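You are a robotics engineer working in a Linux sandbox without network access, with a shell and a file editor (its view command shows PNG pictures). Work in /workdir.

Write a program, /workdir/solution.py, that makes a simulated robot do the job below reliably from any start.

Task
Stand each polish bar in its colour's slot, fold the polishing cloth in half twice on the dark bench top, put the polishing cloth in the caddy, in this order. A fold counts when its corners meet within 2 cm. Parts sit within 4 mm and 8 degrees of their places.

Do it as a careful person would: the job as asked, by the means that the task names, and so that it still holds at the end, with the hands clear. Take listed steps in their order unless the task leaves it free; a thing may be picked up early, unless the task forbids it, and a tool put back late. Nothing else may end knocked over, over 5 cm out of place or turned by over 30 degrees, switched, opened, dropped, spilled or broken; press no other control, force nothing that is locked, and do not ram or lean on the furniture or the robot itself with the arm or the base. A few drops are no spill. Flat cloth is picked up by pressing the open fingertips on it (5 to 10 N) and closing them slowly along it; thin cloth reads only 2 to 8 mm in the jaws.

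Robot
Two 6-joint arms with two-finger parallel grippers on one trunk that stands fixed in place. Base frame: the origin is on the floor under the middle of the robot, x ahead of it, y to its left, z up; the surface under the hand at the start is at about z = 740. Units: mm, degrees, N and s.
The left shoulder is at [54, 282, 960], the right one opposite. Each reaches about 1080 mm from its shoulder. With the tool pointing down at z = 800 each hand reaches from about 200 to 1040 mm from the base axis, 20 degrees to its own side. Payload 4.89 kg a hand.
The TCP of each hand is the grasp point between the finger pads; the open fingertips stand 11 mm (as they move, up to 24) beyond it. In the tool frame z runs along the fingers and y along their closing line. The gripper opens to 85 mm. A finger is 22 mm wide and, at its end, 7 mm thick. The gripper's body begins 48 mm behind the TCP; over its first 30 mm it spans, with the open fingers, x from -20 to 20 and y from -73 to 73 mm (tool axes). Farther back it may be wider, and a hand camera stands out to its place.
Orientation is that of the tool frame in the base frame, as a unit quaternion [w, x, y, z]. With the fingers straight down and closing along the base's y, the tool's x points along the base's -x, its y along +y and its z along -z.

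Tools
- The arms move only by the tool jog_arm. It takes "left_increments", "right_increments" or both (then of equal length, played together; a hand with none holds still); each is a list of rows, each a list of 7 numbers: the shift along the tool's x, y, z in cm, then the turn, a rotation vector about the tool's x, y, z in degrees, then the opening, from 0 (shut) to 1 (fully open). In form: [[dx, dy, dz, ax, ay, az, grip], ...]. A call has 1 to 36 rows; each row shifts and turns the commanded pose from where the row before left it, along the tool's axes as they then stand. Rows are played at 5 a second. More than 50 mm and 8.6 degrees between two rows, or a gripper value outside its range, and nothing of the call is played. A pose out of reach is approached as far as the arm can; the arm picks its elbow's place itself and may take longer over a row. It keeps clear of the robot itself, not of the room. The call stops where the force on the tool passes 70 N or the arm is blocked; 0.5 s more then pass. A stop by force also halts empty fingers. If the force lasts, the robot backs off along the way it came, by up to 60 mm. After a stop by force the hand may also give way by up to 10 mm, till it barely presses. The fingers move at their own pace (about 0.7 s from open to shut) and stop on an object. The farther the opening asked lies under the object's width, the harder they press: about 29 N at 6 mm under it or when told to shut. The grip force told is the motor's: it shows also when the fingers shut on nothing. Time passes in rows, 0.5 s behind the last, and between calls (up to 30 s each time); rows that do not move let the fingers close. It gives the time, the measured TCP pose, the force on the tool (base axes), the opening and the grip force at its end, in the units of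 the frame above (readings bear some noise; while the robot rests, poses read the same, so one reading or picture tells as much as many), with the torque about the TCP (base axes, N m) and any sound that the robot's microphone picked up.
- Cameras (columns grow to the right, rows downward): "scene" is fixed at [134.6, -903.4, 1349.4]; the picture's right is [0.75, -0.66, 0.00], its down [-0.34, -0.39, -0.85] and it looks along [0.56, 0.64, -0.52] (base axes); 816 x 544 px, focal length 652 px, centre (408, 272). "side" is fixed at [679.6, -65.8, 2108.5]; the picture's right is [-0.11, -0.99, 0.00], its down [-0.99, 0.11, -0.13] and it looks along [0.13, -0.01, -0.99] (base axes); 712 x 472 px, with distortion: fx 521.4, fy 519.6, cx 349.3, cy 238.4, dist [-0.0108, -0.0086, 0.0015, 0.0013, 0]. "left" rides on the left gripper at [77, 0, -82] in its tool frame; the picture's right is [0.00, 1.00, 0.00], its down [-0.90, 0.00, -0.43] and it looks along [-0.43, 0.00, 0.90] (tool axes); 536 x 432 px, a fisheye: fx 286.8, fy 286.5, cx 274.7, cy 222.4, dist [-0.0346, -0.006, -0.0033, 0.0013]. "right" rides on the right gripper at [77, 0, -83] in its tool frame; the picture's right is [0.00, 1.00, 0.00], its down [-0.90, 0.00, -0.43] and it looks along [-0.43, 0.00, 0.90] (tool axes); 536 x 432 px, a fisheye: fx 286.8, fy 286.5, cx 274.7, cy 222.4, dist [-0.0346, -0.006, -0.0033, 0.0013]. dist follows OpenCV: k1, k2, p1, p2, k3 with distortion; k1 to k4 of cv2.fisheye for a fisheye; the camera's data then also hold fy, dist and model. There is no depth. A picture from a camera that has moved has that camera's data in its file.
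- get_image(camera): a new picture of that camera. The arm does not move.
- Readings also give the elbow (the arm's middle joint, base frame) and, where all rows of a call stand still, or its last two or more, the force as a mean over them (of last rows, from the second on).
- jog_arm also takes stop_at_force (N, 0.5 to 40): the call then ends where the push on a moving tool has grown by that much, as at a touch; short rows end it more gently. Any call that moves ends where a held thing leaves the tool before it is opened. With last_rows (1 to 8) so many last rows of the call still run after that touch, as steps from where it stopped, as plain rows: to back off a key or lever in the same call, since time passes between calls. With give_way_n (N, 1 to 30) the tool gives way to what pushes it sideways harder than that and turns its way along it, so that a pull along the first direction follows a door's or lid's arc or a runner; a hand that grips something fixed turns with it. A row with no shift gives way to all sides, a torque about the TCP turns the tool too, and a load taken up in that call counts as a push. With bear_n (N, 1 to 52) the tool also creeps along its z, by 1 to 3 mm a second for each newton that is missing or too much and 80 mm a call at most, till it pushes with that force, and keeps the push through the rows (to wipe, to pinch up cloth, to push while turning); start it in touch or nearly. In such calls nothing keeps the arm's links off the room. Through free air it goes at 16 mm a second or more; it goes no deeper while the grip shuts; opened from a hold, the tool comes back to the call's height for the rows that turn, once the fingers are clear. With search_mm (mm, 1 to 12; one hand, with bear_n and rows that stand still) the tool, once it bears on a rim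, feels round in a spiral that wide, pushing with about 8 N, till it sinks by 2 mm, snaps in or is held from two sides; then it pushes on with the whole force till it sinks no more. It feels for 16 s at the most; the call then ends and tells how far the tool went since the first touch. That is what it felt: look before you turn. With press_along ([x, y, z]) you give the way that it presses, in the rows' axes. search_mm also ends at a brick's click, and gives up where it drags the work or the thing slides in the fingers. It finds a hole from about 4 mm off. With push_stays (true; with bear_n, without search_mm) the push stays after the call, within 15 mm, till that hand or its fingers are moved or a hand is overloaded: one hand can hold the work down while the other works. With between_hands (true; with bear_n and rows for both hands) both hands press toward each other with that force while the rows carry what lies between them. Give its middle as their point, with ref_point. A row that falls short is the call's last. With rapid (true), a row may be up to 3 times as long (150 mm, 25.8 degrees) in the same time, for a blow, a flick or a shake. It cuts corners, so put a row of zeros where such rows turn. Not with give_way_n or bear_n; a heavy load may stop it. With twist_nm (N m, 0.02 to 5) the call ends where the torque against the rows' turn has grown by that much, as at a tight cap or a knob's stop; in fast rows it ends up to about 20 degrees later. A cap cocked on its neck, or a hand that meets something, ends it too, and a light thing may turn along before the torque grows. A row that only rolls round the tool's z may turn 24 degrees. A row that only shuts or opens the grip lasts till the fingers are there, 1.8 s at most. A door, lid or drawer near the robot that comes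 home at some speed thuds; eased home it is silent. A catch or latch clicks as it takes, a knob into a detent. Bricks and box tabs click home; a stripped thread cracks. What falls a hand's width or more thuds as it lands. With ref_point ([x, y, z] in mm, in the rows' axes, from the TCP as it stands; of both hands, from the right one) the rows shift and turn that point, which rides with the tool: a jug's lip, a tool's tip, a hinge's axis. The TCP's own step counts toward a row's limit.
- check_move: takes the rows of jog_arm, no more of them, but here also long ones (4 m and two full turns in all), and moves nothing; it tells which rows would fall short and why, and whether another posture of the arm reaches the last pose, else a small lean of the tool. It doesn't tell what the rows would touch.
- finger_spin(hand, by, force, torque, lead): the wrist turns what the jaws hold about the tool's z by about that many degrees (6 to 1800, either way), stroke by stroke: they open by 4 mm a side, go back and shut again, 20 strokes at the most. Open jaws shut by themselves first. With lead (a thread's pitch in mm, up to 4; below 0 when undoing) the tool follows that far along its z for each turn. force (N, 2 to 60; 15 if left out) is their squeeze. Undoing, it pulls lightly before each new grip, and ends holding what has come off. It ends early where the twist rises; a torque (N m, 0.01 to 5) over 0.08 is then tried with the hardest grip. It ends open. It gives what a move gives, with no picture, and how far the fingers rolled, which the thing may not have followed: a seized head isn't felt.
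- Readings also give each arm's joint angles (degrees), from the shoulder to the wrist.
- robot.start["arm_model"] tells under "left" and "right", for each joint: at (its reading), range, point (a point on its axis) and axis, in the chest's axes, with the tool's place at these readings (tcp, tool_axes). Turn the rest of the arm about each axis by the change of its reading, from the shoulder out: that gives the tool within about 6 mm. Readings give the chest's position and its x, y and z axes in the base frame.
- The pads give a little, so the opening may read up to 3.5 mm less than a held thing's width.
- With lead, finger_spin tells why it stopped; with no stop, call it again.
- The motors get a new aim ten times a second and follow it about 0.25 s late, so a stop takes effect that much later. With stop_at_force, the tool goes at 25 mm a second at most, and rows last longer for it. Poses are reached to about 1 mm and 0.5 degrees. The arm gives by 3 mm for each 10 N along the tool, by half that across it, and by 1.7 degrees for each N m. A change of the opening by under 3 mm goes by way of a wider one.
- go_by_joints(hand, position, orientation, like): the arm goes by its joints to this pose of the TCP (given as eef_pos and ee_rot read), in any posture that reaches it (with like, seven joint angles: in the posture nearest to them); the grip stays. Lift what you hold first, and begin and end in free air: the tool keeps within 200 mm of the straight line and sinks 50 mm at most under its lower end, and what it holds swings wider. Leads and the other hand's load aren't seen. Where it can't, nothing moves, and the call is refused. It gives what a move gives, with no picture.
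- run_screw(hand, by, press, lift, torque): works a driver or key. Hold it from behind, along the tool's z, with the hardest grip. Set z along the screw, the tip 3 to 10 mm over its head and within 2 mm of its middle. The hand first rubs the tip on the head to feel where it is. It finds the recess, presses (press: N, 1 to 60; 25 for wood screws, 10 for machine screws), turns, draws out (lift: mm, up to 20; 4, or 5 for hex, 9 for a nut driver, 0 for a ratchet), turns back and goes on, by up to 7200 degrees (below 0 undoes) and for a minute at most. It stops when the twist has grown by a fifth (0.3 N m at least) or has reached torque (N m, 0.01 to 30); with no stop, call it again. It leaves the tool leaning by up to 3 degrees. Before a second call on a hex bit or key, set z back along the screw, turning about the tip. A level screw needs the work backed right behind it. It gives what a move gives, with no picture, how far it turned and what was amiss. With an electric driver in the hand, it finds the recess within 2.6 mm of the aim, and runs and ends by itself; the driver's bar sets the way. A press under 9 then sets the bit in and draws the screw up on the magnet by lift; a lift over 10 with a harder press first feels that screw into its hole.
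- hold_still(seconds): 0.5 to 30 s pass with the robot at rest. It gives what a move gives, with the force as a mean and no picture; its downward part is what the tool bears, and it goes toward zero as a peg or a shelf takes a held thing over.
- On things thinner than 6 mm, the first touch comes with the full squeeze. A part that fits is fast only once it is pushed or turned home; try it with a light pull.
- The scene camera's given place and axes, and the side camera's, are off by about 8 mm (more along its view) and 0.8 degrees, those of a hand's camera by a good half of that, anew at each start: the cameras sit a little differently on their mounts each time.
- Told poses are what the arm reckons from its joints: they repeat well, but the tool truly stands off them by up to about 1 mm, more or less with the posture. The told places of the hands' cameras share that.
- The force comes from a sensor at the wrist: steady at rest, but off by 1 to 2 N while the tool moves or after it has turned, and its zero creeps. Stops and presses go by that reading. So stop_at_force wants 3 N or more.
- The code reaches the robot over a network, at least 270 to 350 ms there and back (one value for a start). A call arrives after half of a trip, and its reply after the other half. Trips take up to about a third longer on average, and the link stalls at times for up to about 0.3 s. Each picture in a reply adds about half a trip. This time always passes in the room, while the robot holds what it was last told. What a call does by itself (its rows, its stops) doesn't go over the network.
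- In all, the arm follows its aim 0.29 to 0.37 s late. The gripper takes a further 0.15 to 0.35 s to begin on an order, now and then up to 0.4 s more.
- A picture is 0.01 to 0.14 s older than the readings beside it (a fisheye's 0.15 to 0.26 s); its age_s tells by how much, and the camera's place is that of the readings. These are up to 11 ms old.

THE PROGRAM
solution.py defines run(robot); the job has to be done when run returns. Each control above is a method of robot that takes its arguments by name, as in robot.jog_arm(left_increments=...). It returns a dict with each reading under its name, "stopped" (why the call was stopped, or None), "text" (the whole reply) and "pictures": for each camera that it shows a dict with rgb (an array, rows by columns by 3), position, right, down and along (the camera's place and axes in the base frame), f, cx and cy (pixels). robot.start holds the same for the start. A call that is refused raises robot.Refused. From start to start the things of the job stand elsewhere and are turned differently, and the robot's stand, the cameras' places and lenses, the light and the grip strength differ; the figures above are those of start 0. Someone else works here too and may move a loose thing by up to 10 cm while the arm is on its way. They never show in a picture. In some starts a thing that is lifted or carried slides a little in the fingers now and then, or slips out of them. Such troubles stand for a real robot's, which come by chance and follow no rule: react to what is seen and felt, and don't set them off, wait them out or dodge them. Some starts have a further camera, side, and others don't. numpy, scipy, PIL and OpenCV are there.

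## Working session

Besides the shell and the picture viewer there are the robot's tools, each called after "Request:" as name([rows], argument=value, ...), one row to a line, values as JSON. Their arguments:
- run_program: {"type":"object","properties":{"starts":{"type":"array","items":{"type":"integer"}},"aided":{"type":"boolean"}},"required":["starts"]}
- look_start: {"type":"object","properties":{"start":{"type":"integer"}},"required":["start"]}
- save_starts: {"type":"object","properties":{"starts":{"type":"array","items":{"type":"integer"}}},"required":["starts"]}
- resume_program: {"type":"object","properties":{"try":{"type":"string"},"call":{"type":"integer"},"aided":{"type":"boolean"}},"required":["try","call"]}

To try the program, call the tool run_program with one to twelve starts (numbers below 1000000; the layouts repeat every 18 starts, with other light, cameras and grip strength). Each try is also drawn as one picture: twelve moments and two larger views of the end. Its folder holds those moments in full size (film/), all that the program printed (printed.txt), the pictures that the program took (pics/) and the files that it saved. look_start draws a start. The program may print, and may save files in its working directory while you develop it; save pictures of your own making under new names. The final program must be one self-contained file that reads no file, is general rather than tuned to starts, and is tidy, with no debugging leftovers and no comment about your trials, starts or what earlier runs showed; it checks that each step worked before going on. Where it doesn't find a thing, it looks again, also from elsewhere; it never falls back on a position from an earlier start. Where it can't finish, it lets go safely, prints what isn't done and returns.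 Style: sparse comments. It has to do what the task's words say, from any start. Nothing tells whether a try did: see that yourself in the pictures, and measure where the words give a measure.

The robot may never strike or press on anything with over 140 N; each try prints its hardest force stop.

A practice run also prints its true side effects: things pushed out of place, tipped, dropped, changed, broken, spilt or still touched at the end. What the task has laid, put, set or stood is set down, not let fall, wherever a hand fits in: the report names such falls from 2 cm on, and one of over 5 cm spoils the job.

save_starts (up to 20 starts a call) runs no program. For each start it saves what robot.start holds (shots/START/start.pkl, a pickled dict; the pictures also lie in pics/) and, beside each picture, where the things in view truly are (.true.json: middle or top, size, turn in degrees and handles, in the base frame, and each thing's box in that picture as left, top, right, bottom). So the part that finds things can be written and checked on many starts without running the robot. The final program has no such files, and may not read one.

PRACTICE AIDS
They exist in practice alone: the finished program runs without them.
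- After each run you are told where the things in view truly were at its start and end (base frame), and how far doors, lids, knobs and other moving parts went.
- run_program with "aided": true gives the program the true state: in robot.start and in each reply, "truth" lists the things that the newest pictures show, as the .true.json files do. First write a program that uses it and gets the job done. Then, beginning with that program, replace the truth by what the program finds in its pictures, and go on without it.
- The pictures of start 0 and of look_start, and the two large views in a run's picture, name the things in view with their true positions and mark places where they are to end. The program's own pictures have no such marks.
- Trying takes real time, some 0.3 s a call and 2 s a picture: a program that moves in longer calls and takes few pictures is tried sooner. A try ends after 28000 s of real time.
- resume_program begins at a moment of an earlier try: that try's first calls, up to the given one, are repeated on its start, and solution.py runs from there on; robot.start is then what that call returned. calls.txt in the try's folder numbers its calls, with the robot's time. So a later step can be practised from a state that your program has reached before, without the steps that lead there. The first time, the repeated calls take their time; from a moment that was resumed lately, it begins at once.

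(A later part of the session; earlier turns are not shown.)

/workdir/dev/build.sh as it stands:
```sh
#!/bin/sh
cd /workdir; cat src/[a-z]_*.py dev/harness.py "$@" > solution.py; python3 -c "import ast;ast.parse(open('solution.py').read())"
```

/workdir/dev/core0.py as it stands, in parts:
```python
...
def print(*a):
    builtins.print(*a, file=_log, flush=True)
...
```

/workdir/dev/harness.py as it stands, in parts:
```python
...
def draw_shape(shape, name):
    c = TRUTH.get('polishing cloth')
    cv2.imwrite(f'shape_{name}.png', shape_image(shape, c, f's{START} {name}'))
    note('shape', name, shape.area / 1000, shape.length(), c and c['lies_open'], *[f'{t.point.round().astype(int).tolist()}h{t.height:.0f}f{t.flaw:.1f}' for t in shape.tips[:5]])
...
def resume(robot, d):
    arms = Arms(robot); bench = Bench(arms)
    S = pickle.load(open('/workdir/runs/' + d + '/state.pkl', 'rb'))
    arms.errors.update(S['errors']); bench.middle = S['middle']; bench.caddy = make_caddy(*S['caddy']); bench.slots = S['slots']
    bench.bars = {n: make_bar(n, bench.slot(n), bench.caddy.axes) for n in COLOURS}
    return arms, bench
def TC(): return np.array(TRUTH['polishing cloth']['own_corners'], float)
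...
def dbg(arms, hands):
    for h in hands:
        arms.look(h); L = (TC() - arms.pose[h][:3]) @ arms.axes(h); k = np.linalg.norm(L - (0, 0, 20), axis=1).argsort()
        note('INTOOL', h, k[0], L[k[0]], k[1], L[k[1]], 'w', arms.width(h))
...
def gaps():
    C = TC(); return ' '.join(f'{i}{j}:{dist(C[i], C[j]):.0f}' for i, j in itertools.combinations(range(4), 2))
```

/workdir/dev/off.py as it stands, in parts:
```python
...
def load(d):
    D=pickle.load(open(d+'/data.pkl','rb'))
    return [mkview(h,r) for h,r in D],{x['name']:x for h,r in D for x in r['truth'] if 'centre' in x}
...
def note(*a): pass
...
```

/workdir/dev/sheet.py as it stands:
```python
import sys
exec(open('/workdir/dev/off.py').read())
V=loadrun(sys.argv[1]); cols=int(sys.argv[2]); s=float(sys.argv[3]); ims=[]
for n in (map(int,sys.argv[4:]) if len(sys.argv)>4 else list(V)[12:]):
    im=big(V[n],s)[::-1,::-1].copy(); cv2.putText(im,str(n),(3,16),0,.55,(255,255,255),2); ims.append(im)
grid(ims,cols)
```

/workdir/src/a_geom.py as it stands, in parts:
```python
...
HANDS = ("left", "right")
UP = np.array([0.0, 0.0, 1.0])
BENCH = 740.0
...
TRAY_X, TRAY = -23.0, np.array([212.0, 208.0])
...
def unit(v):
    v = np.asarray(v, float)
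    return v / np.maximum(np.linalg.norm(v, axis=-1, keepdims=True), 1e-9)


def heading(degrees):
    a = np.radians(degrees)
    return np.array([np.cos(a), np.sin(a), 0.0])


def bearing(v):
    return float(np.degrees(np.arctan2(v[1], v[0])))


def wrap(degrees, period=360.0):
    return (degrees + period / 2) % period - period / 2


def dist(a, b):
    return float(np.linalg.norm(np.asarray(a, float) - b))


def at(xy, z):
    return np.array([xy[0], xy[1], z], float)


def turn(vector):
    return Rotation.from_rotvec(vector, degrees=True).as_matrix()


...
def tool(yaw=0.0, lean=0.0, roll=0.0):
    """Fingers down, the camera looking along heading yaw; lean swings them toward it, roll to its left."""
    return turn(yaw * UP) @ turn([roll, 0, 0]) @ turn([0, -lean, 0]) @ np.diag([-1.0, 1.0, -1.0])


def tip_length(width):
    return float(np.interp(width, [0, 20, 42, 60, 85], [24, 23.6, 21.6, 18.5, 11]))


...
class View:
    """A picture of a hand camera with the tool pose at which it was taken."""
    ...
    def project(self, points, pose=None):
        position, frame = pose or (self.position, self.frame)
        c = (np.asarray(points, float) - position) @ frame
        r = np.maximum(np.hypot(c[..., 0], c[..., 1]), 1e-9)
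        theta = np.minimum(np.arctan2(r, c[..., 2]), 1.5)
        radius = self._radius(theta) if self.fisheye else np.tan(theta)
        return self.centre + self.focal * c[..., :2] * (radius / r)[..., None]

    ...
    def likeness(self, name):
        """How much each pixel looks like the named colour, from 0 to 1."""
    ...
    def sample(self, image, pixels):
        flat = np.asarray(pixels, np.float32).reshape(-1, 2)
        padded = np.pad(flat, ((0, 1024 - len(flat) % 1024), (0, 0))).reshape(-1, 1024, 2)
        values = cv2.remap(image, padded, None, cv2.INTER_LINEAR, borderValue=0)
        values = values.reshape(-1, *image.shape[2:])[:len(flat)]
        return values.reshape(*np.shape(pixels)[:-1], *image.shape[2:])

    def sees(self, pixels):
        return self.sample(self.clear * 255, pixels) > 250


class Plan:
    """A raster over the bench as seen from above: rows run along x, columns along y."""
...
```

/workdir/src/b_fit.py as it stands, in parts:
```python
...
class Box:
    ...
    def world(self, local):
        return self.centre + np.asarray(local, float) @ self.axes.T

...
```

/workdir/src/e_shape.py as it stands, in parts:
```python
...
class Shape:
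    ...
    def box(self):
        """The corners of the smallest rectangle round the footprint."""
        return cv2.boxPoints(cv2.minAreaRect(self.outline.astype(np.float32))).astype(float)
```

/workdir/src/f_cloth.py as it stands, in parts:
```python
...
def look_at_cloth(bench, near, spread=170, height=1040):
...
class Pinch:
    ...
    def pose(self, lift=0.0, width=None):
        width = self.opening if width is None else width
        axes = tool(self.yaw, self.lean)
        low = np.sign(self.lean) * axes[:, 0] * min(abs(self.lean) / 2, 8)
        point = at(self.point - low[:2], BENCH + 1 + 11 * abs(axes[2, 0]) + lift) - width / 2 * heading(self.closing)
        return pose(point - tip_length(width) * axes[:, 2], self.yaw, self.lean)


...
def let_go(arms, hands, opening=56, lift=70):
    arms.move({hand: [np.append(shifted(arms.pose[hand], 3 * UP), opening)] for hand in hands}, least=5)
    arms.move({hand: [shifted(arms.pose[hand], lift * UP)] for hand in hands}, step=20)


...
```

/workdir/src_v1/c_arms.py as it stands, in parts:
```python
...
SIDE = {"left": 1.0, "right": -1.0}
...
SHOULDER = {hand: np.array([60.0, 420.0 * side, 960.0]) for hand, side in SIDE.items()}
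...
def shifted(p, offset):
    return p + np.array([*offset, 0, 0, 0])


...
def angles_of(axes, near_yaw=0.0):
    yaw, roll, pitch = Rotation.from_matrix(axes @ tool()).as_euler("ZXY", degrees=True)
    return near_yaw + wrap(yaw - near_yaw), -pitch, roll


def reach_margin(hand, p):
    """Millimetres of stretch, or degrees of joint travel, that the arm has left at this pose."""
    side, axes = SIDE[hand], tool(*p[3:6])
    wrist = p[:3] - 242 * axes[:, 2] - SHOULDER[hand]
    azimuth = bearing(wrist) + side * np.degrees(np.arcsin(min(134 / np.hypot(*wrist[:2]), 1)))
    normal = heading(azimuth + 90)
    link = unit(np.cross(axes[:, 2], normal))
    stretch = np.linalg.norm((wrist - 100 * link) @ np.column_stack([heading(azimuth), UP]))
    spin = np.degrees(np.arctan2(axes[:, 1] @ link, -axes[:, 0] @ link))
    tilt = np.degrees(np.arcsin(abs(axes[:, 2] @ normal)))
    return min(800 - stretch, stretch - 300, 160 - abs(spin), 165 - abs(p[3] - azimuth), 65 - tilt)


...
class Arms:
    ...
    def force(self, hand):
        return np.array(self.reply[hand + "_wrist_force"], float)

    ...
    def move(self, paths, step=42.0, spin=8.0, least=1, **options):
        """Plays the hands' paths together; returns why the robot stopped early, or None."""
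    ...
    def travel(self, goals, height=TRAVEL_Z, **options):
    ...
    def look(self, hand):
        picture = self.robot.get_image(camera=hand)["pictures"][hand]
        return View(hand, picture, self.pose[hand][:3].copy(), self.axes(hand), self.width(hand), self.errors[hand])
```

Request:
resume_program(try="013_start12", call=208, aided=true)

```text
start 12: the program ran to its end; ended at 565 s after 62 calls; force stops 0; side effects: none; picture: runs/014_start12/film.png
truly, at the start (base frame, mm): black polish bar middle [697.0, -39.0, 777.0], turned 99.0 degrees; brown polish bar middle [877.0, 118.0, 777.0], turned -165.0 degrees; white polish bar middle [644.0, -233.0, 777.0], turned -18.0 degrees; green polish bar middle [769.0, 483.0, 777.0], turned 172.0 degrees; blue polish bar middle [763.0, 123.0, 777.0], turned 106.0 degrees; red polish bar middle [915.0, 187.0, 777.0], turned 103.0 degrees; polishing cloth middle [949.0, 301.0, 760.0], its own corners [[869.0, 365.0, 748.0], [929.0, 310.0, 741.0], [901.0, 261.0, 741.0], [1022.0, 372.0, 744.0]], 22% lying open; dark bench top top [945.0, 10.0, 740.0], turned -90.0 degrees; caddy top [821.0, -320.0, 748.0], turned -90.0 degrees; caddy middle [844.0, -320.0, 758.0], turned -90.0 degrees
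truly, at the end (base frame, mm): black polish bar middle [953.0, -233.0, 785.0], turned 90.0 degrees; brown polish bar middle [954.0, -269.0, 785.0], turned 90.0 degrees; white polish bar middle [954.0, -303.0, 785.0], turned -90.0 degrees; green polish bar middle [955.0, -338.0, 785.0], turned 90.0 degrees; blue polish bar middle [954.0, -372.0, 785.0], turned 89.0 degrees; red polish bar middle [954.0, -407.0, 785.0], turned 92.0 degrees; polishing cloth middle [759.0, 92.0, 742.0], its own corners [[618.0, -51.0, 752.0], [891.0, -82.0, 750.0], [915.0, 247.0, 746.0], [623.0, 257.0, 748.0]], 95% lying open; dark bench top top [945.0, 10.0, 740.0], turned -90.0 degrees; caddy top [821.0, -320.0, 748.0], turned -90.0 degrees; caddy middle [844.0, -320.0, 758.0], turned -90.0 degrees
```

```bash
cd /workdir; cat runs/014_start12/log.txt | grep -v look | cut -c1-170; python3 dev/sheet.py runs/014_start12 4 0.7 $(grep look runs/014_start12/log.txt | sed 's/\[\([0-9]*\)\].*/\1/' | head -16)
```

```text
   # begin [[638.0, -120.0, 742.0], [934.0, -117.0, 751.0], [936.0, 203.0, 751.0], [651.0, 210.0, 749.0]]
[2] t=425/4 l n=13 p=[932.4,199.2,814.3] F=[0.6,1.4,-0.5] w=0.0 gf=19.8  
[2] t=425/4 r n=13 p=[560.1,-480.0,1000.3] F=[0.4,-0.1,-1.2] w=84.8 gf=0.1  
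[3] t=427/5 l n=3 p=[931.2,198.9,783.7] F=[0.4,2.0,-0.4] w=0.0 gf=19.7  
[4] t=429/9 l n=6 p=[934.5,200.7,765.5] F=[-0.6,1.1,4.5] w=0.0 gf=19.7  
   # pressed [[638.0, -120.0, 742.0], [934.0, -117.0, 751.0], [938.0, 207.0, 740.0], [651.0, 210.0, 749.0]]
[6] t=436/22 l n=5 p=[933.0,202.9,820.6] F=[0.4,1.5,-0.9] w=0.0 gf=19.3  
   # press 2 [[638.0, -120.0, 742.0], [934.0, -117.0, 751.0], [938.0, 206.0, 747.0], [651.0, 210.0, 749.0]]
[8] t=440/27 l n=16 p=[560.5,480.6,999.4] F=[2.8,4.9,-2.5] w=0.0 gf=19.9  
[8] t=440/27 r n=16 p=[898.3,-82.2,814.0] F=[0.0,-0.4,0.2] w=0.0 gf=18.3  
[9] t=442/28 r n=3 p=[897.3,-83.1,784.0] F=[-0.4,-0.2,0.5] w=0.0 gf=18.2  
[10] t=445/31 r n=9 p=[915.4,-98.7,767.7] F=[-0.4,0.2,0.1] w=0.0 gf=17.6  
[11] t=448/36 r n=10 p=[948.1,-135.4,768.1] F=[0.0,-0.1,0.0] w=0.0 gf=17.7  
[12] t=450/38 r n=5 p=[948.3,-135.7,824.2] F=[-0.2,-0.4,-0.7] w=0.0 gf=18.0  
   # sweep 1 [[638.0, -120.0, 742.0], [934.0, -117.0, 750.0], [938.0, 206.0, 747.0], [651.0, 210.0, 749.0]]
[14] t=454/43 l n=16 p=[685.1,172.8,814.4] F=[4.9,7.9,-4.0] w=0.0 gf=19.4  
[14] t=454/43 r n=16 p=[561.6,-482.6,999.7] F=[0.2,-0.6,-1.3] w=0.0 gf=17.8  
[15] t=456/44 l n=3 p=[684.4,173.8,784.1] F=[5.0,7.8,-3.6] w=0.0 gf=19.5  
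[16] t=459/47 l n=9 p=[668.7,192.2,768.5] F=[4.6,7.5,-4.0] w=0.0 gf=19.8  
[17] t=462/52 l n=11 p=[632.9,228.5,767.5] F=[5.2,8.0,-4.4] w=0.0 gf=20.1  
[18] t=464/54 l n=5 p=[633.8,228.2,823.8] F=[4.9,8.2,-4.6] w=0.0 gf=19.4  
   # sweep 3 [[638.0, -120.0, 742.0], [934.0, -117.0, 750.0], [938.0, 206.0, 747.0], [646.0, 214.0, 748.0]]
[20] t=469/58 l n=15 p=[901.8,170.0,814.1] F=[0.8,1.2,-0.3] w=0.0 gf=18.5  
[21] t=470/60 l n=3 p=[902.2,171.2,784.1] F=[0.3,1.5,-0.4] w=0.0 gf=19.2  
[22] t=473/63 l n=9 p=[919.5,189.1,765.8] F=[-0.7,1.0,0.9] w=0.0 gf=19.2  
[23] t=476/69 l n=10 p=[954.6,222.7,765.7] F=[-0.8,0.4,2.4] w=0.0 gf=19.3  
[24] t=478/72 l n=5 p=[954.1,223.8,822.4] F=[0.2,1.6,-1.0] w=0.0 gf=19.3  
   # rub 2 [[664.0, -81.0, 742.0], [959.0, -89.0, 750.0], [974.0, 240.0, 747.0], [682.0, 251.0, 748.0]]
[26] t=483/76 l n=16 p=[715.5,215.3,813.6] F=[4.2,8.2,-3.6] w=0.0 gf=19.1  
[27] t=484/78 l n=2 p=[715.5,214.4,783.9] F=[5.2,8.1,-3.8] w=0.0 gf=19.5  
[28] t=487/82 l n=9 p=[699.4,232.1,765.4] F=[5.4,7.7,-3.2] w=0.0 gf=18.8  
[29] t=490/88 l n=11 p=[665.3,269.8,765.4] F=[5.8,6.6,-1.2] w=0.0 gf=19.1  
[30] t=492/90 l n=5 p=[664.5,269.3,823.2] F=[4.6,8.1,-4.2] w=0.0 gf=19.4  
   # rub 3 [[630.0, -43.0, 742.0], [926.0, -51.0, 750.0], [939.0, 278.0, 746.0], [646.0, 290.0, 748.0]]
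[32] t=497/95 l n=15 p=[560.7,479.7,1000.7] F=[2.8,4.8,-2.6] w=0.0 gf=19.4  
[32] t=497/95 r n=15 p=[656.9,-19.1,813.1] F=[0.8,-0.4,-2.4] w=44.4 gf=0.0  
[33] t=498/96 r n=3 p=[656.4,-18.3,772.9] F=[0.5,-0.9,-2.5] w=44.4 gf=0.0  
[34] t=500/99 r n=4 p=[656.8,-18.7,762.9] F=[-1.1,-0.8,3.4] w=44.8 gf=0.5  
[35] t=505/112 r n=10 p=[656.9,-18.7,765.0] F=[0.0,0.2,5.1] w=0.0 gf=19.2  
   # tent shut 14 44 [[651.0, -24.0, 741.0], [912.0, -60.0, 750.0], [929.0, 265.0, 746.0], [638.0, 276.0, 748.0]]
[37] t=507/121 r n=5 p=[655.5,-18.5,772.7] F=[-0.1,-0.5,-2.5] w=0.0 gf=19.5  stopped in row 4 (right hand): the held thing left the tool; the comma
   # INTOOL right 0 [0.9, -35.4, 28.7] 1 [-204.9, 159.8, 23.1] w 0.00
[39] t=509/127 r n=2 p=[656.3,-17.8,765.1] F=[-0.8,-0.9,1.8] w=0.0 gf=19.8  
   # down [[629.0, -42.0, 743.0], [912.0, -60.0, 750.0], [929.0, 265.0, 746.0], [638.0, 276.0, 748.0]]
[41] t=520/165 r n=10 p=[657.3,-18.9,761.1] F=[-1.0,-0.8,4.6] w=50.8 gf=0.5  
[42] t=523/168 r n=5 p=[655.7,-18.7,816.6] F=[-0.1,-0.1,-3.5] w=50.4 gf=0.1  
   # reversed [[621.0, -53.0, 742.0], [913.0, -60.0, 750.0], [929.0, 265.0, 746.0], [638.0, 276.0, 748.0]]
[44] t=525/173 r n=5 p=[657.3,-19.0,814.6] F=[0.2,-0.6,-2.2] w=56.4 gf=0.1  
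[45] t=527/175 r n=3 p=[658.1,-18.6,771.4] F=[0.7,-0.6,-2.3] w=56.4 gf=0.1  
[46] t=528/177 r n=4 p=[658.0,-18.7,760.7] F=[-0.3,-0.4,4.0] w=56.8 gf=1.7  
[47] t=538/204 r n=10 p=[657.8,-19.3,765.3] F=[-2.3,-1.9,7.4] w=6.4 gf=2.1  
   # tent shut 22 56 [[640.0, -35.0, 741.0], [897.0, -77.0, 750.0], [916.0, 248.0, 746.0], [626.0, 262.0, 748.0]]
[49] t=540/217 r n=5 p=[657.3,-19.7,809.4] F=[0.2,-0.6,-3.7] w=2.0 gf=23.4  
   # INTOOL right 0 [-2.4, -14.5, 52.4] 1 [-204.4, 129.9, 58.0] w 2.00
[51] t=544/228 r n=8 p=[657.9,-18.8,767.3] F=[-1.7,-1.5,6.9] w=2.0 gf=23.4  
   # down [[642.0, -33.0, 750.0], [892.0, -82.0, 750.0], [915.0, 246.0, 746.0], [623.0, 257.0, 748.0]]
[53] t=554/259 r n=10 p=[658.0,-19.0,757.2] F=[0.2,-0.5,7.1] w=64.8 gf=2.7  
[54] t=555/263 r n=6 p=[657.3,-18.8,771.7] F=[-0.2,0.0,-2.2] w=61.2 gf=0.1  stopped in row 4 (right hand): the held thing left the tool; the comma
   # reversed [[618.0, -51.0, 752.0], [891.0, -82.0, 750.0], [915.0, 247.0, 746.0], [623.0, 257.0, 748.0]]
[56] t=560/269 l n=17 p=[868.2,213.9,1063.9] F=[2.7,5.3,-2.4] w=85.2 gf=0.1  
[56] t=560/269 r n=17 p=[866.9,-127.5,1063.2] F=[0.2,-0.2,-1.4] w=85.2 gf=0.1  
[59] t=564/276 l n=6 p=[729.7,214.7,1063.4] F=[3.2,4.9,-2.6] w=85.2 gf=0.2  
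[59] t=564/276 r n=6 p=[729.8,-126.7,1063.6] F=[-0.2,-0.3,-1.2] w=85.2 gf=0.0  
   # shape x 93.29 430.86755 0.95 [913, 246]h6f2.5 [624, 256]h7f3.6 [889, -81]h11f4.2 [619, -50]h12f5.0
```

View /workdir/dev/t.png

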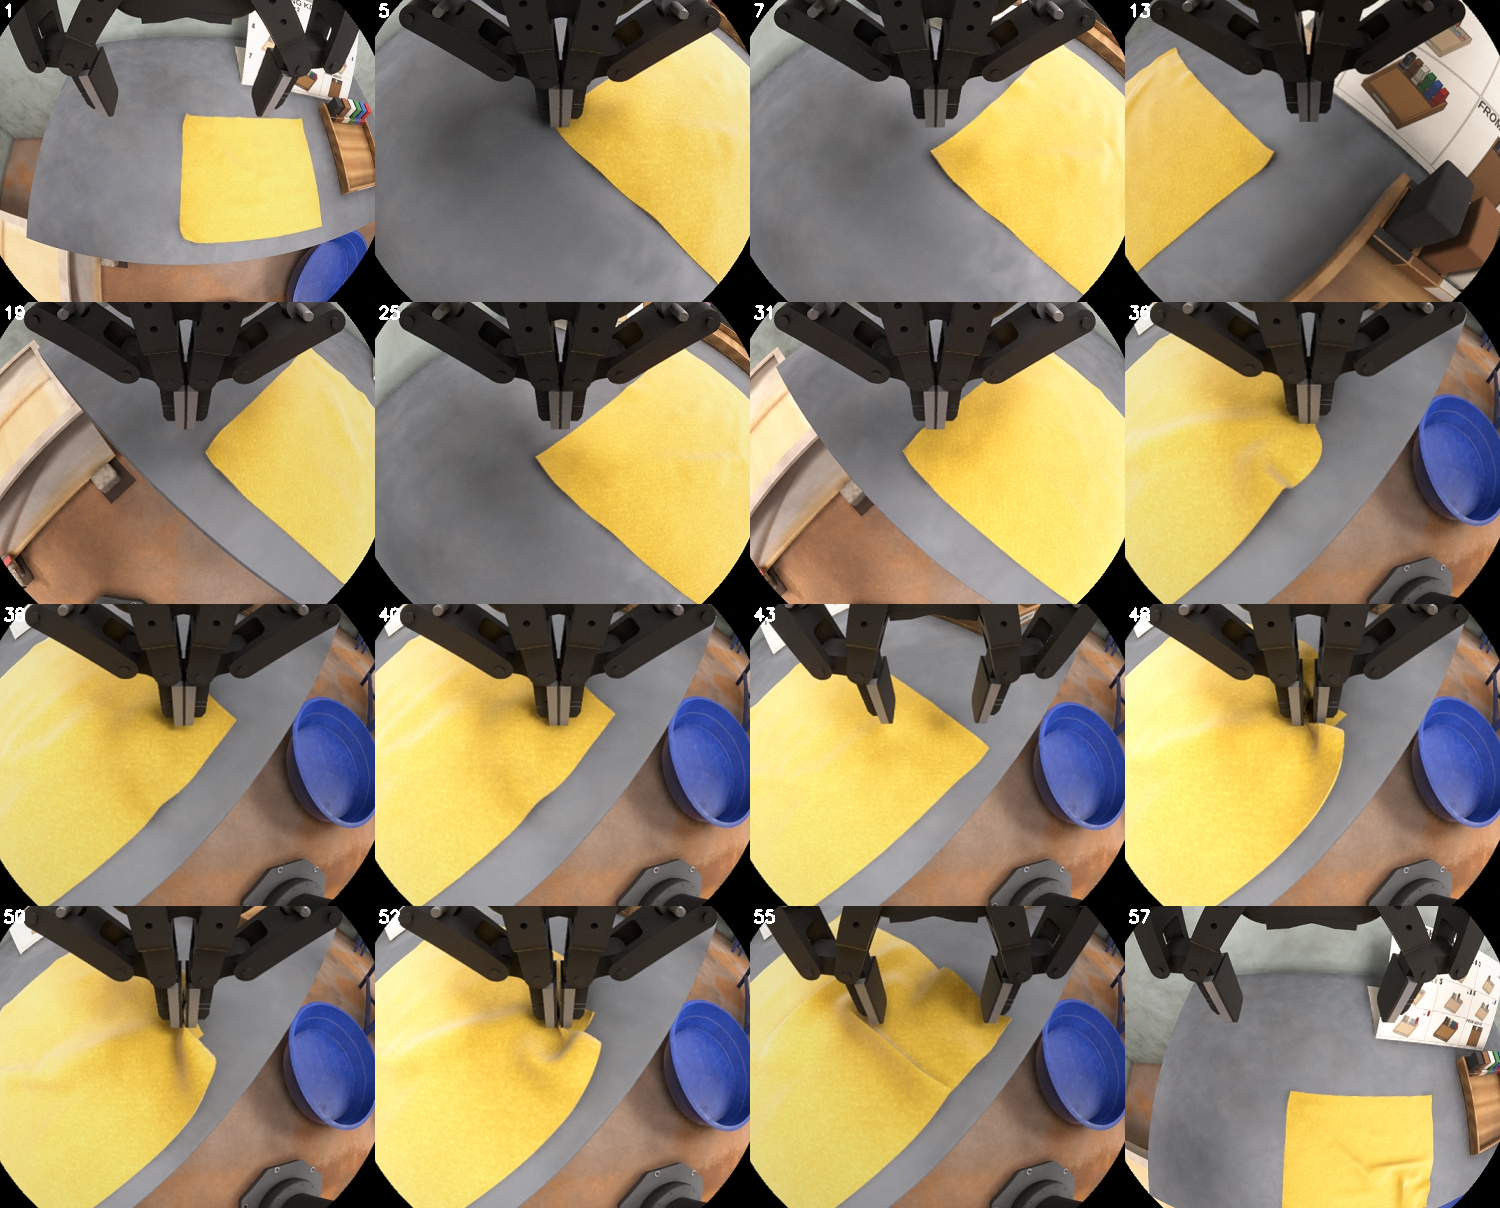

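```bash
cd /workdir; cp -r src src_v2; cat > dev/x2.py <<'EOF'
def hold(hand, point, yaw, roll=0.0, opening=0.0):
    point = np.array(point, float)
    for tilt in range(0, 56, 3):
        axes = turn(-tilt * heading(bearing(point - SHOULDER[hand]) + 90)) @ tool(yaw, 0, roll)
        p = pose(point - tip_length(opening) * axes[:, 2], *angles_of(axes, yaw))
        if reach_margin(hand, p) > 3:
            return np.append(p, opening)
    note('UNREACHED', hand, point, yaw, roll)
    axes = tool(yaw, 0, roll)
    return np.append(pose(point - tip_length(opening) * axes[:, 2], yaw, 0, roll), opening)
def state(arms, hand, tag):
    arms.look(hand); note(tag, TC(), gaps())
def tow(arms, spots, centre, goal, turned):
    def step(t, z):
        return {h: hold(h, at(centre + t * (goal - centre) + turn(t * turned * UP)[:2, :2] @ (s - centre), z[h]), -45 * SIDE[h] + (t - 0.5) * turned) for h, s in spots.items()}
    level = lambda z: dict.fromkeys(spots, z)
    go = lambda *steps, **k: arms.move({h: [s[h] for s in steps] for h in spots}, **k)
    arms.travel(step(0, level(800)))
    go(step(0, level(758)), step=20)
    rest = {h: arms.force(h)[2] for h in spots}
    go(step(0, level(741)), step=5)
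    z = {h: 741 - np.clip(0.3 * (5 - arms.force(h)[2] + rest[h]), -8, 3) for h in spots}
    note('press', z)
    go(*(step(t, z) for t in np.linspace(0, 1, 2 + int(abs(turned) / 10))), step=10, spin=4)
    go(step(1, level(810)), step=20)
def take(arms, ys, edge, rho=65):
    P = lambda x, z, o: {h: hold(h, (x, y, z), -90 * SIDE[h], rho * SIDE[h], o) for h, y in ys.items()}
    go = lambda *steps, **k: arms.move({h: [s[h] for s in steps] for h in ys}, **k)
    arms.travel(P(edge - 60, 800, 70), 850)
    go(P(edge - 55, 746, 70), step=20)
    go(P(edge - 4, 746, 70), step=12)
    for h in ys: arms.look(h)
    go(P(edge - 4, 746, 0), least=6)
    dbg(arms, list(ys))
def fold_over(arms, starts, goals, floor, rho=65):
    paths = {}
    for h in starts:
        run = goals[h] - starts[h]
        paths[h] = [hold(h, at(starts[h] + t * run, BENCH + floor + rise * np.linalg.norm(run)), -90 * SIDE[h], (rho - (rho + 25) * min(1, 1.3 * t)) * SIDE[h])
                    for t, rise in ((0.03, 0.08), (0.12, 0.2), (0.3, 0.34), (0.5, 0.4), (0.7, 0.31), (0.88, 0.15), (1, 0))]
    arms.move(paths, step=16); dbg(arms, list(starts)); note('held', TC(), *[arms.pose[h][3:] for h in starts])
    arms.move({h: [np.append(shifted(arms.pose[h], 3 * UP), 36)] for h in starts}, least=5)
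    state(arms, list(starts)[0], 'opened')
    arms.move({h: [shifted(arms.pose[h], (25, 0, 20)), shifted(arms.pose[h], (25, 0, 70))] for h in starts}, step=15)
def order(B):
    B = B[np.argsort(B[:, 0])]
    return [B[:2][np.argsort(-B[:2, 1])], B[2:][np.argsort(-B[2:, 1])]]
def main(robot):
    arms, bench = resume(robot, '013_start12'); edge = 600
    state(arms, 'left', 'begin')
    N, F = order(TC()[:, :2])
    spots = {h: N[i] + 45 * unit(F.mean(0) - N[i]) for i, h in enumerate(HANDS)}
    tow(arms, spots, N.mean(0), np.array([edge - 26, 45.]), 90 - bearing(N[0] - N[1]))
    state(arms, 'left', 'towed')
    N, F = order(TC()[:, :2])
    ys = {h: N[i][1] - 20 * SIDE[h] for i, h in enumerate(HANDS)}
    take(arms, ys, edge)
    fold_over(arms, {h: np.array([edge - 4, ys[h]]) for h in HANDS}, {h: F[i] - (26, 20 * SIDE[h]) for i, h in enumerate(HANDS)}, 10)
    shape = look_at_cloth(bench, F.mean(0) - (75, 0), 130, 980); draw_shape(shape, 'f1'); note('FOLD1', robot.n, TC(), gaps())
    N, F = order(shape.box()); a, b = (N + F) / 2; u = unit(b - a)
    turned = wrap(0 - bearing(-u))
    tow(arms, {'left': a + 40 * u, 'right': b - 40 * u}, b, np.array([edge - 26, 40.]), turned)
    state(arms, 'left', 'turned')
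    ys = {'right': 40. - 15}
    take(arms, ys, edge)
    fold_over(arms, {'right': np.array([edge - 4, ys['right']])}, {'right': np.array([edge - 26 + dist(a, b) - 26, ys['right']])}, 14)
    shape = look_at_cloth(bench, np.array([edge + 220, 40]), 120, 980); draw_shape(shape, 'f2'); note('FOLD2', robot.n, TC(), gaps())
    N, F = order(shape.box()); a, b = (N + F) / 2; u = unit(b - a)
    turned = wrap(0 - bearing(-u))
    tow(arms, {'right': (a + b) / 2}, b, np.array([edge - 26, 0.]), turned)
    state(arms, 'right', 'turned')
    ys = {'right': -20.}
    take(arms, ys, edge)
    tray = bench.caddy.world([TRAY_X, 0, 0]); H = lambda xy, z, yaw, roll: hold('right', at(xy, z), yaw, roll)
    e = np.array([edge - 4, -20.]); end = tray[:2] - (60, 20); start = tray[:2] + (75, -20)
    arms.go('right', H(e + (10, 0), 790, 90, -60), H(e + (60, 0), 880, 90, -20), H(e + (100, 0), 960, 90, 0), H(start, 960, 90, 0), step=22); dbg(arms, ['right'])
    arms.go('right', H(start, 885, 90, 0), H(start - (25, 0), 860, 90, 0), H(end, 766, 90, -20), step=12); dbg(arms, ['right'])
    let_go(arms, ['right'], 36, 120); arms.look('right'); note('CADDY', robot.n, TC(), gaps())
EOF
sh dev/build.sh dev/x2.py; python3 - <<'EOF'
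exec(open('/workdir/dev/off.py').read())
exec(open('/workdir/dev/x2.py').read())
for h in HANDS:
  for y in (-250,-120,0,100,200,350):
    for rho in (50,65,75):
      axes=tool(-90*SIDE[h],0,rho*SIDE[h]); p=pose(np.array([545,y,746])-24*axes[:,2],-90*SIDE[h],0,rho*SIDE[h])
      print(h,y,rho,axes[:,2].round(2),round(reach_margin(h,p)),end=' | ')
    print()
EOF
```

```text
left -250 50 [ 0.77  0.   -0.64] 25 | left -250 65 [ 0.91  0.   -0.42] 14 | left -250 75 [ 0.97  0.   -0.26] 8 | 
left -120 50 [ 0.77  0.   -0.64] 29 | left -120 65 [ 0.91  0.   -0.42] 19 | left -120 75 [ 0.97  0.   -0.26] 14 | 
left 0 50 [ 0.77  0.   -0.64] 35 | left 0 65 [ 0.91  0.   -0.42] 26 | left 0 75 [ 0.97  0.   -0.26] 22 | 
left 100 50 [ 0.77  0.   -0.64] 42 | left 100 65 [ 0.91  0.   -0.42] 35 | left 100 75 [ 0.97  0.   -0.26] 32 | 
left 200 50 [ 0.77  0.   -0.64] -10 | left 200 65 [ 0.91  0.   -0.42] 20 | left 200 75 [ 0.97  0.   -0.26] 47 | 
left 350 50 [ 0.77  0.   -0.64] -75 | left 350 65 [ 0.91  0.   -0.42] -43 | left 350 75 [ 0.97  0.   -0.26] -4 | 
right -250 50 [ 0.77 -0.   -0.64] -36 | right -250 65 [ 0.91 -0.   -0.42] -6 | right -250 75 [ 0.97 -0.   -0.26] 30 | 
right -120 50 [ 0.77 -0.   -0.64] 40 | right -120 65 [ 0.91 -0.   -0.42] 38 | right -120 75 [ 0.97 -0.   -0.26] 34 | 
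right 0 50 [ 0.77 -0.   -0.64] 35 | right 0 65 [ 0.91 -0.   -0.42] 26 | right 0 75 [ 0.97 -0.   -0.26] 22 | 
right 100 50 [ 0.77 -0.   -0.64] 30 | right 100 65 [ 0.91 -0.   -0.42] 20 | right 100 75 [ 0.97 -0.   -0.26] 15 | 
right 200 50 [ 0.77 -0.   -0.64] 27 | right 200 65 [ 0.91 -0.   -0.42] 16 | right 200 75 [ 0.97 -0.   -0.26] 10 | 
right 350 50 [ 0.77 -0.   -0.64] 23 | right 350 65 [ 0.91 -0.   -0.42] 11 | right 350 75 [ 0.97 -0.   -0.26] 5 | 
```

```bash
cd /workdir; python3 - <<'EOF'
import pickle,glob
s=pickle.load(open(sorted(glob.glob('shots/*/start.pkl'))[0],'rb'))
m=s['arm_model']['left']
print(m if not isinstance(m,dict) else {k:v for k,v in m.items()})
EOF
cat dev/rk.py; sed -i 's/stretch - 300/stretch - 210/' src/c_arms.py; sh dev/build.sh dev/x2.py
```

```text
{'at': [2.71, 4.52, 0.0, 94.29, 98.84, 89.99, 2.68], 'range': [[-170.0, 170.0], [-95.0, 112.0], [0.0, 0.0], [2.0, 164.0], [-66.0, 273.0], [-170.0, 170.0], [-175.0, 175.0]], 'point': [[60.0, 420.0, 0.0], [53.5, 282.2, 0.0], [53.5, 282.2, 0.0], [93.2, 411.4, 423.7], [480.1, 393.1, 363.6], [474.1, 266.3, 363.6], [574.0, 261.5, 263.7]], 'axis': [[0.0, 0.0, -1.0], [0.0472, 0.9989, 0.0], [0.0, 0.0, 0.0], [0.0472, 0.9989, 0.0], [-0.0472, -0.9989, 0.0], [0.9989, -0.0472, 0.0005], [-0.0005, 0.0003, 1.0]], 'slides': [False, False, False, False, False, False, False], 'tcp': [574.1, 261.5, 121.6], 'tool_axes': [[-1.0, 0.0005, -0.0005], [0.0005, 1.0, -0.0003], [0.0005, -0.0003, -1.0]]}
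exec(open('/workdir/dev/off.py').read())
for xy in [(953,-420),(953,-182),(1003,-507),(1003,-420),(1003,-300),(1003,-182),(676,-124),(676,-300)]:
    out=[]
    for z in (832,880,925):
        out.append(next((l for l in range(0,45,2) if reach_margin('right',pose(at(xy,z),0,l))>0),None))
    print(xy,out)
```

Request:
resume_program(try="013_start12", call=208, aided=true)

```text
start 12: the program ran to its end; ended at 571 s after 69 calls; force stops 0; side effects: none; picture: runs/015_start12/film.png
truly, at the start (base frame, mm): black polish bar middle [697.0, -39.0, 777.0], turned 99.0 degrees; brown polish bar middle [877.0, 118.0, 777.0], turned -165.0 degrees; white polish bar middle [644.0, -233.0, 777.0], turned -18.0 degrees; green polish bar middle [769.0, 483.0, 777.0], turned 172.0 degrees; blue polish bar middle [763.0, 123.0, 777.0], turned 106.0 degrees; red polish bar middle [915.0, 187.0, 777.0], turned 103.0 degrees; polishing cloth middle [949.0, 301.0, 760.0], its own corners [[869.0, 365.0, 748.0], [929.0, 310.0, 741.0], [901.0, 261.0, 741.0], [1022.0, 372.0, 744.0]], 22% lying open; dark bench top top [945.0, 10.0, 740.0], turned -90.0 degrees; caddy top [821.0, -320.0, 748.0], turned -90.0 degrees; caddy middle [844.0, -320.0, 758.0], turned -90.0 degrees
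truly, at the end (base frame, mm): black polish bar middle [953.0, -233.0, 785.0], turned 90.0 degrees; brown polish bar middle [954.0, -269.0, 785.0], turned 90.0 degrees; white polish bar middle [954.0, -303.0, 785.0], turned -90.0 degrees; green polish bar middle [955.0, -338.0, 785.0], turned 90.0 degrees; blue polish bar middle [954.0, -372.0, 785.0], turned 89.0 degrees; red polish bar middle [954.0, -407.0, 785.0], turned 92.0 degrees; polishing cloth middle [804.0, -332.0, 756.0], its own corners [[736.0, -402.0, 768.0], [735.0, -399.0, 769.0], [723.0, -392.0, 750.0], [740.0, -396.0, 754.0]], 24% lying open; dark bench top top [945.0, 10.0, 740.0], turned -90.0 degrees; caddy top [821.0, -320.0, 748.0], turned -90.0 degrees; caddy middle [844.0, -320.0, 758.0], turned -90.0 degrees; leaflet middle [1128.0, -173.0, 873.0], turned -94.0 degrees
```

```bash
cd /workdir; cat runs/015_start12/log.txt | grep -E '#|stopped' | cut -c1-220; tail -n 4 runs/015_start12/log.txt | cut -c1-100;  python3 dev/sheet.py runs/015_start12 6 0.5 $(grep look runs/015_start12/log.txt | sed 's/\[\([0-9]*\)\].*/\1/' | tail -n +2)
```

```text
   # begin [[638.0, -120.0, 742.0], [934.0, -117.0, 751.0], [936.0, 203.0, 751.0], [651.0, 210.0, 749.0]] 01:296 02:440 03:330 12:320 13:432 23:285
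   # press {'left': np.float64(739.71), 'right': np.float64(740.13)}
   # towed [[575.0, -120.0, 736.0], [870.0, -110.0, 751.0], [862.0, 215.0, 750.0], [576.0, 209.0, 730.0]] 01:296 02:441 03:329 12:325 13:434 23:287
   # INTOOL left 3 [15.6, -0.6, 5.6] 2 [25.8, 117.2, 261.8] w 2.80
   # INTOOL right 0 [18.7, 0.1, 1.5] 1 [11.4, -121.4, 269.3] w 1.60
   # INTOOL left 3 [15.6, -0.7, 6.4] 2 [20.1, 27.8, 15.3] w 2.80
   # INTOOL right 0 [18.8, -0.2, 1.3] 1 [19.0, -25.6, 16.8] w 1.60
   # held [[848.0, -112.0, 771.0], [870.0, -110.0, 751.0], [865.0, 215.0, 749.0], [841.0, 212.0, 767.0]] [-90.4, 1.9, -19.4] [91.4, 5.9, 10.9]
   # opened [[864.0, -107.0, 766.0], [870.0, -110.0, 751.0], [865.0, 214.0, 750.0], [850.0, 212.0, 762.0]] 01:16 02:321 03:319 12:324 13:323 23:19
   # shape f1 49.45 366.1884 0.51 [727, -115]h4f2.3 [871, -112]h4f2.6 [862, 214]h9f3.5 [724, 221]h12f4.9
   # FOLD1 27 [[872.0, -110.0, 746.0], [872.0, -112.0, 744.0], [865.0, 216.0, 748.0], [855.0, 214.0, 751.0]] 01:3 02:326 03:324 12:328 13:327 23:11
   # press {'left': np.float64(740.04), 'right': np.float64(739.68)}
   # turned [[579.0, -35.0, 742.0], [578.0, -35.0, 741.0], [906.0, -33.0, 748.0], [904.0, -24.0, 751.0]] 01:1 02:327 03:325 12:328 13:326 23:10
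   # INTOOL right 0 [57.3, 0.6, 3.8] 1 [60.3, 3.8, 6.4] w 2.40
   # INTOOL right 3 [48.7, -17.6, 17.8] 0 [48.5, -16.9, -2.0] w 2.40
   # held [[907.0, -29.0, 767.0], [906.0, -32.0, 767.0], [910.0, -33.0, 746.0], [909.0, -24.0, 748.0]] [92.8, 14.9, -4.4]
   # opened [[912.0, -33.0, 762.0], [910.0, -35.0, 762.0], [910.0, -33.0, 746.0], [909.0, -24.0, 747.0]] 01:3 02:16 03:18 12:16 13:19 23:9
   # shape f2 25.07 219.25179 0.25 [751, 114]h10f2.7 [910, -34]h24f3.8 [750, -33]h12f4.2 [915, 101]h27f5.7
   # FOLD2 50 [[913.0, -32.0, 761.0], [911.0, -35.0, 762.0], [910.0, -33.0, 746.0], [909.0, -25.0, 747.0]] 01:4 02:15 03:16 12:16 13:18 23:8
   # press {'right': np.float64(740.49)}
   # turned [[583.0, -82.0, 761.0], [579.0, -80.0, 762.0], [582.0, -80.0, 740.0], [591.0, -79.0, 747.0]] 01:5 02:21 03:16 12:22 13:19 23:11
   # INTOOL right 3 [57.3, 4.2, 15.1] 2 [59.3, 11.2, 9.6] w 4.40
   # INTOOL right 3 [58.0, -1.6, 16.8] 2 [59.0, 5.4, 9.8] w 4.40
   # INTOOL right 2 [47.0, 27.3, 10.2] 3 [55.1, 9.1, 15.6] w 4.40
   # CADDY 69 [[736.0, -402.0, 768.0], [735.0, -399.0, 769.0], [723.0, -392.0, 750.0], [740.0, -396.0, 754.0]] 01:3 02:24 03:16 12:24 13:16 23:18
[67] t=568/447 r n=5 p=[753.0,-340.6,792.1] F=[-1.6,0.1,1.1] w=36.0 gf=0.0  
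[68] t=570/452 r n=6 p=[752.7,-340.5,912.0] F=[-1.8,0.1,0.5] w=36.0 gf=0.1  
[69] look right [([[736,-402,768],[735,-399,769],[723,-392,750],[740,-396,754]],0.24,785.0)]
   # CADDY 69 [[736.0, -402.0, 768.0], [735.0, -399.0, 769.0], [723.0, -392.0, 750.0], [740.0, -396.
```

View /workdir/dev/t.png

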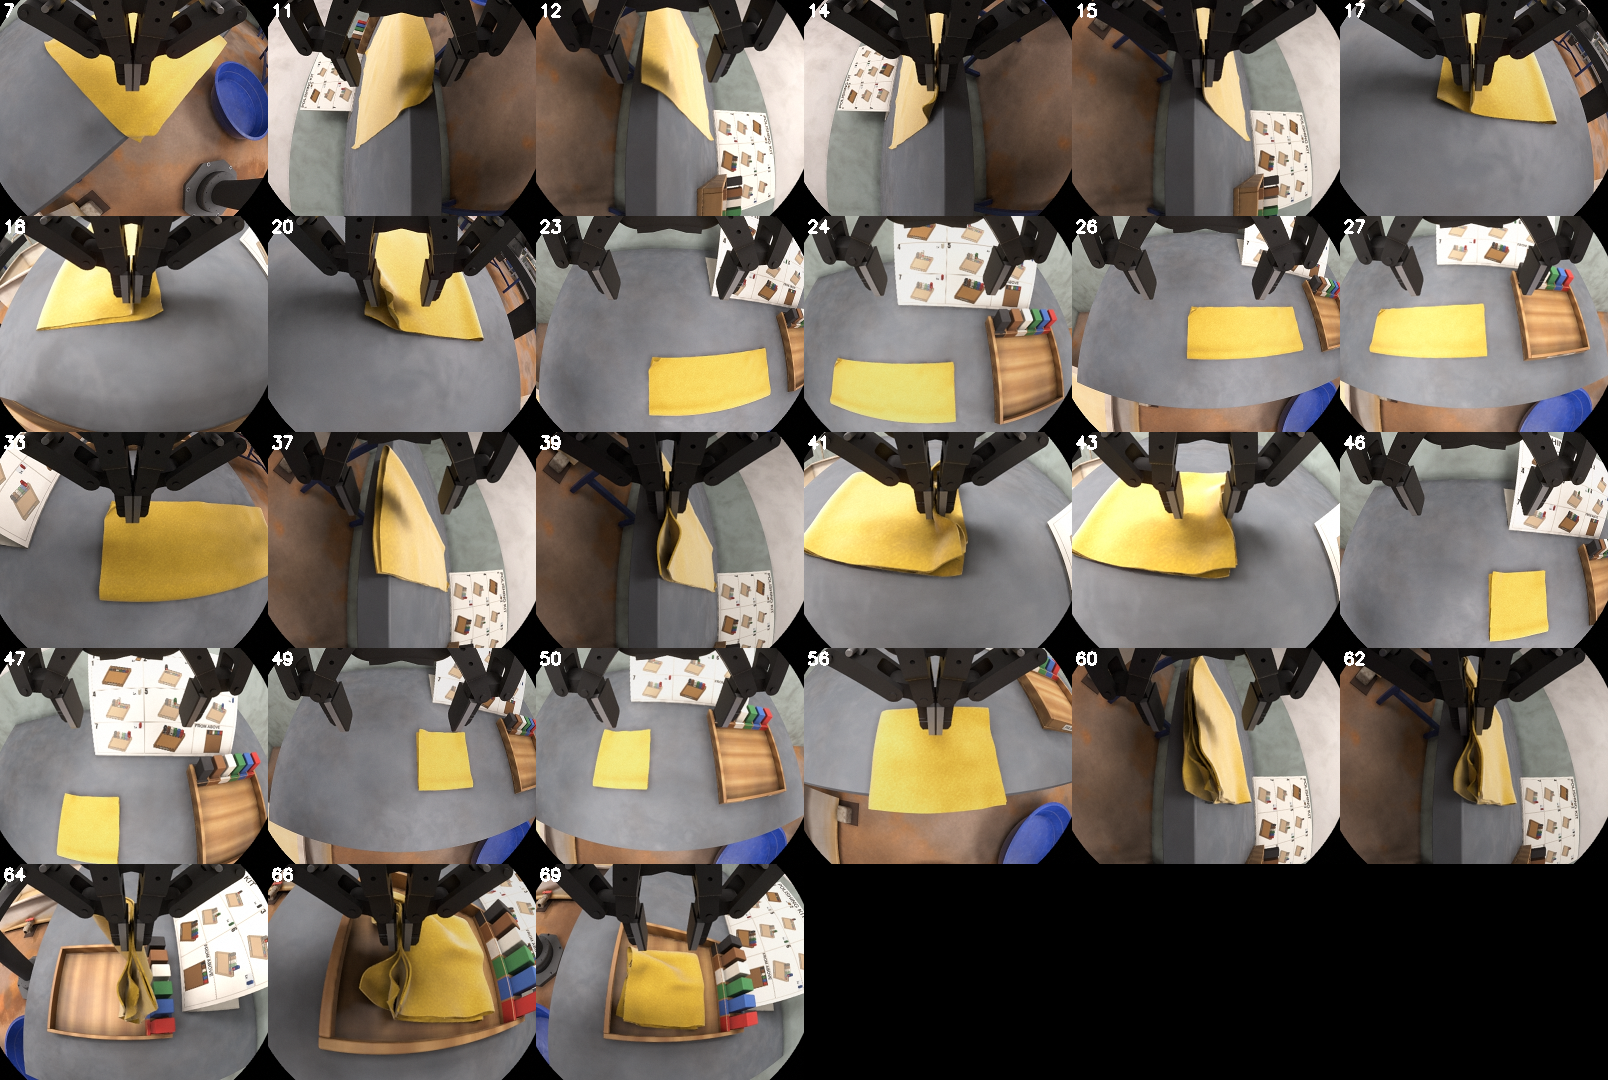

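```bash
cd /workdir; grep -h -B3 stretched runs/013_start*/log.txt | grep stop_at | cut -c1-120 | head -16; python3 - <<'EOF'
import glob,json,collections
c=collections.Counter(); names=collections.Counter()
for f in glob.glob('shots/*/pics/*scene*.true.json'):
    T=json.load(open(f)); T=T if isinstance(T,list) else T.get('things',T)
    for t in T:
        names[t['name']]+=1
        if 'bench' in t['name']: c[json.dumps({k:v for k,v in t.items() if k not in('box','name')})]+=1
print(names); [print(k,v) for k,v in c.items()]
EOF
cat > dev/t12.py <<'EOF'
exec(open('/workdir/dev/off.py').read())
def find_edge(views):
    plan = Plan((450, -150), (800, 350), 0.5)
    points, score = plan.points(BENCH)[:, ::20], 0
    for view in views:
        pixels = view.project(points)
        colour, seen = view.sample(view.colour, pixels), view.sees(pixels)
        step = np.minimum(np.linalg.norm(colour[8:] - colour[:-8], axis=-1), 40)
        top = ndimage.uniform_filter1d(view.sample(view.likeness("bench"), pixels), 40, axis=0, origin=-20)[8:]
        score = score + (step * top * seen[8:] * seen[:-8]).sum(1)
    score=ndimage.gaussian_filter1d(score, 3)
    k=score.argmax(); rest=score.copy(); rest[max(k-20,0):k+20]=0
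    return points[4:-4, 0, 0][k], round(rest.max()/score.max(),2)
for d in sorted(glob.glob('/workdir/runs/01[23]_start*')):
    if not os.path.exists(d+'/state.pkl'): continue
    S=pickle.load(open(d+'/state.pkl','rb')); V=[]
    with open(d+'/views.pkl','rb') as f:
        for k in range(12):
            r=pickle.load(f); V.append(View(r['hand'],r['picture'],r['tcp'],r['axes'],r['width'],S['errors'][r['hand']]))
    print(d[-12:], S['caddy'][0][0].round(), find_edge(V))
EOF
python3 dev/t12.py
```

```text
[161] t=319/594 l n=20 p=[687.7,144.6,1123.1] F=[-0.3,-2.3,-0.4] w=2.9 gf=29.0 {'stop_at_force': 4} stopped in row 19 (l
[161] t=319/594 r n=20 p=[688.4,-63.9,1123.0] F=[0.8,2.3,0.1] w=1.6 gf=28.8 {'stop_at_force': 4} stopped in row 19 (left
[239] t=502/1710 l n=18 p=[690.7,168.7,1123.4] F=[-0.2,-3.1,0.1] w=2.0 gf=41.4 {'stop_at_force': 4} stopped in row 6 (le
[239] t=502/1710 r n=18 p=[689.1,-89.1,1123.4] F=[-0.1,2.6,-0.1] w=2.0 gf=41.2 {'stop_at_force': 4} stopped in row 6 (le
[150] t=291/579 l n=25 p=[740.3,162.7,1124.5] F=[-0.1,-3.3,-0.1] w=2.4 gf=23.8 {'stop_at_force': 4} stopped in row 12 (l
[150] t=291/579 r n=25 p=[741.1,-82.6,1124.0] F=[-0.3,2.8,0.5] w=0.8 gf=23.9 {'stop_at_force': 4} stopped in row 12 (lef
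[171] t=340/1410 l n=23 p=[740.8,170.2,1123.8] F=[-0.1,-2.7,0.2] w=2.8 gf=23.9 {'stop_at_force': 4} stopped in row 13 (l
[171] t=340/1410 r n=23 p=[740.1,-90.5,1123.8] F=[0.3,3.0,0.0] w=2.0 gf=23.9 {'stop_at_force': 4} stopped in row 13 (lef
[192] t=392/1641 l n=10 p=[738.5,189.9,1124.5] F=[0.1,-2.7,-0.3] w=2.4 gf=23.9 {'stop_at_force': 4} stopped in row 8 (le
[192] t=392/1641 r n=10 p=[740.4,-110.6,1124.8] F=[-0.3,2.7,-0.3] w=2.4 gf=24.3 {'stop_at_force': 4} stopped in row 8 (l
[213] t=442/1786 l n=10 p=[739.6,201.3,1124.7] F=[0.5,-3.4,0.0] w=2.4 gf=23.6 {'stop_at_force': 4} 
[213] t=442/1786 r n=10 p=[739.5,-122.5,1124.2] F=[0.8,3.1,0.0] w=1.2 gf=23.8 {'stop_at_force': 4} 
[234] t=493/1942 l n=17 p=[739.5,190.3,1124.3] F=[0.4,-2.1,0.0] w=2.4 gf=24.1 {'stop_at_force': 4} stopped in row 15 (le
[234] t=493/1942 r n=17 p=[739.7,-110.8,1124.7] F=[0.5,2.4,-0.3] w=2.4 gf=4.6 {'stop_at_force': 4} stopped in row 15 (le
[150] t=304/564 l n=20 p=[690.6,185.6,1124.6] F=[0.2,-2.7,0.3] w=1.5 gf=30.3 {'stop_at_force': 4} stopped in row 16 (lef
[150] t=304/564 r n=20 p=[689.1,-105.2,1124.2] F=[-0.3,2.4,-0.9] w=2.0 gf=30.3 {'stop_at_force': 4} stopped in row 16 (l
Counter({'caddy': 68, 'black polish bar': 38, 'brown polish bar': 38, 'white polish bar': 38, 'green polish bar': 38, 'blue polish bar': 38, 'red polish bar': 38, 'polishing cloth': 38, 'dark bench top': 38, 'leaflet': 1})
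{"top": [945.0, -90.0, 740.0], "size": [1190.0, 690.0], "yaw": -90.0} 13
{"top": [995.0, -40.0, 740.0], "size": [1190.0, 690.0], "yaw": -90.0} 3
{"top": [945.0, -40.0, 740.0], "size": [1190.0, 690.0], "yaw": -90.0} 6
{"top": [945.0, 10.0, 740.0], "size": [1190.0, 690.0], "yaw": -90.0} 12
{"top": [945.0, 60.0, 740.0], "size": [1190.0, 690.0], "yaw": -90.0} 1
{"top": [995.0, -90.0, 740.0], "size": [1190.0, 690.0], "yaw": -90.0} 2
{"top": [995.0, 10.0, 740.0], "size": [1190.0, 690.0], "yaw": -90.0} 1
s/012_start0 840.0 (np.float64(595.0), np.float32(0.2))
s/012_start1 843.0 (np.float64(595.0), np.float32(0.21))
/012_start10 893.0 (np.float64(645.5), np.float32(0.22))
/012_start11 833.0 (np.float64(595.0), np.float32(0.23))
s/012_start2 843.0 (np.float64(595.0), np.float32(0.21))
s/012_start3 843.0 (np.float64(595.0), np.float32(0.23))
s/012_start4 842.0 (np.float64(596.0), np.float32(0.14))
s/012_start5 844.0 (np.float64(595.5), np.float32(0.26))
s/012_start6 842.0 (np.float64(595.5), np.float32(0.22))
s/012_start7 894.0 (np.float64(646.5), np.float32(0.22))
s/012_start8 785.0 (np.float64(595.0), np.float32(0.17))
s/012_start9 893.0 (np.float64(645.0), np.float32(0.2))
s/013_start0 838.0 (np.float64(594.5), np.float32(0.2))
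s/013_start1 844.0 (np.float64(594.5), np.float32(0.21))
/013_start10 894.0 (np.float64(645.5), np.float32(0.22))
/013_start11 843.0 (np.float64(595.0), np.float32(0.23))
/013_start12 845.0 (np.float64(596.0), np.float32(0.22))
/013_start16 843.0 (np.float64(595.5), np.float32(0.14))
s/013_start2 834.0 (np.float64(595.0), np.float32(0.21))
s/013_start3 842.0 (np.float64(595.0), np.float32(0.23))
s/013_start4 841.0 (np.float64(596.0), np.float32(0.14))
s/013_start5 844.0 (np.float64(595.5), np.float32(0.26))
s/013_start6 843.0 (np.float64(595.5), np.float32(0.22))
s/013_start7 895.0 (np.float64(646.0), np.float32(0.22))
```

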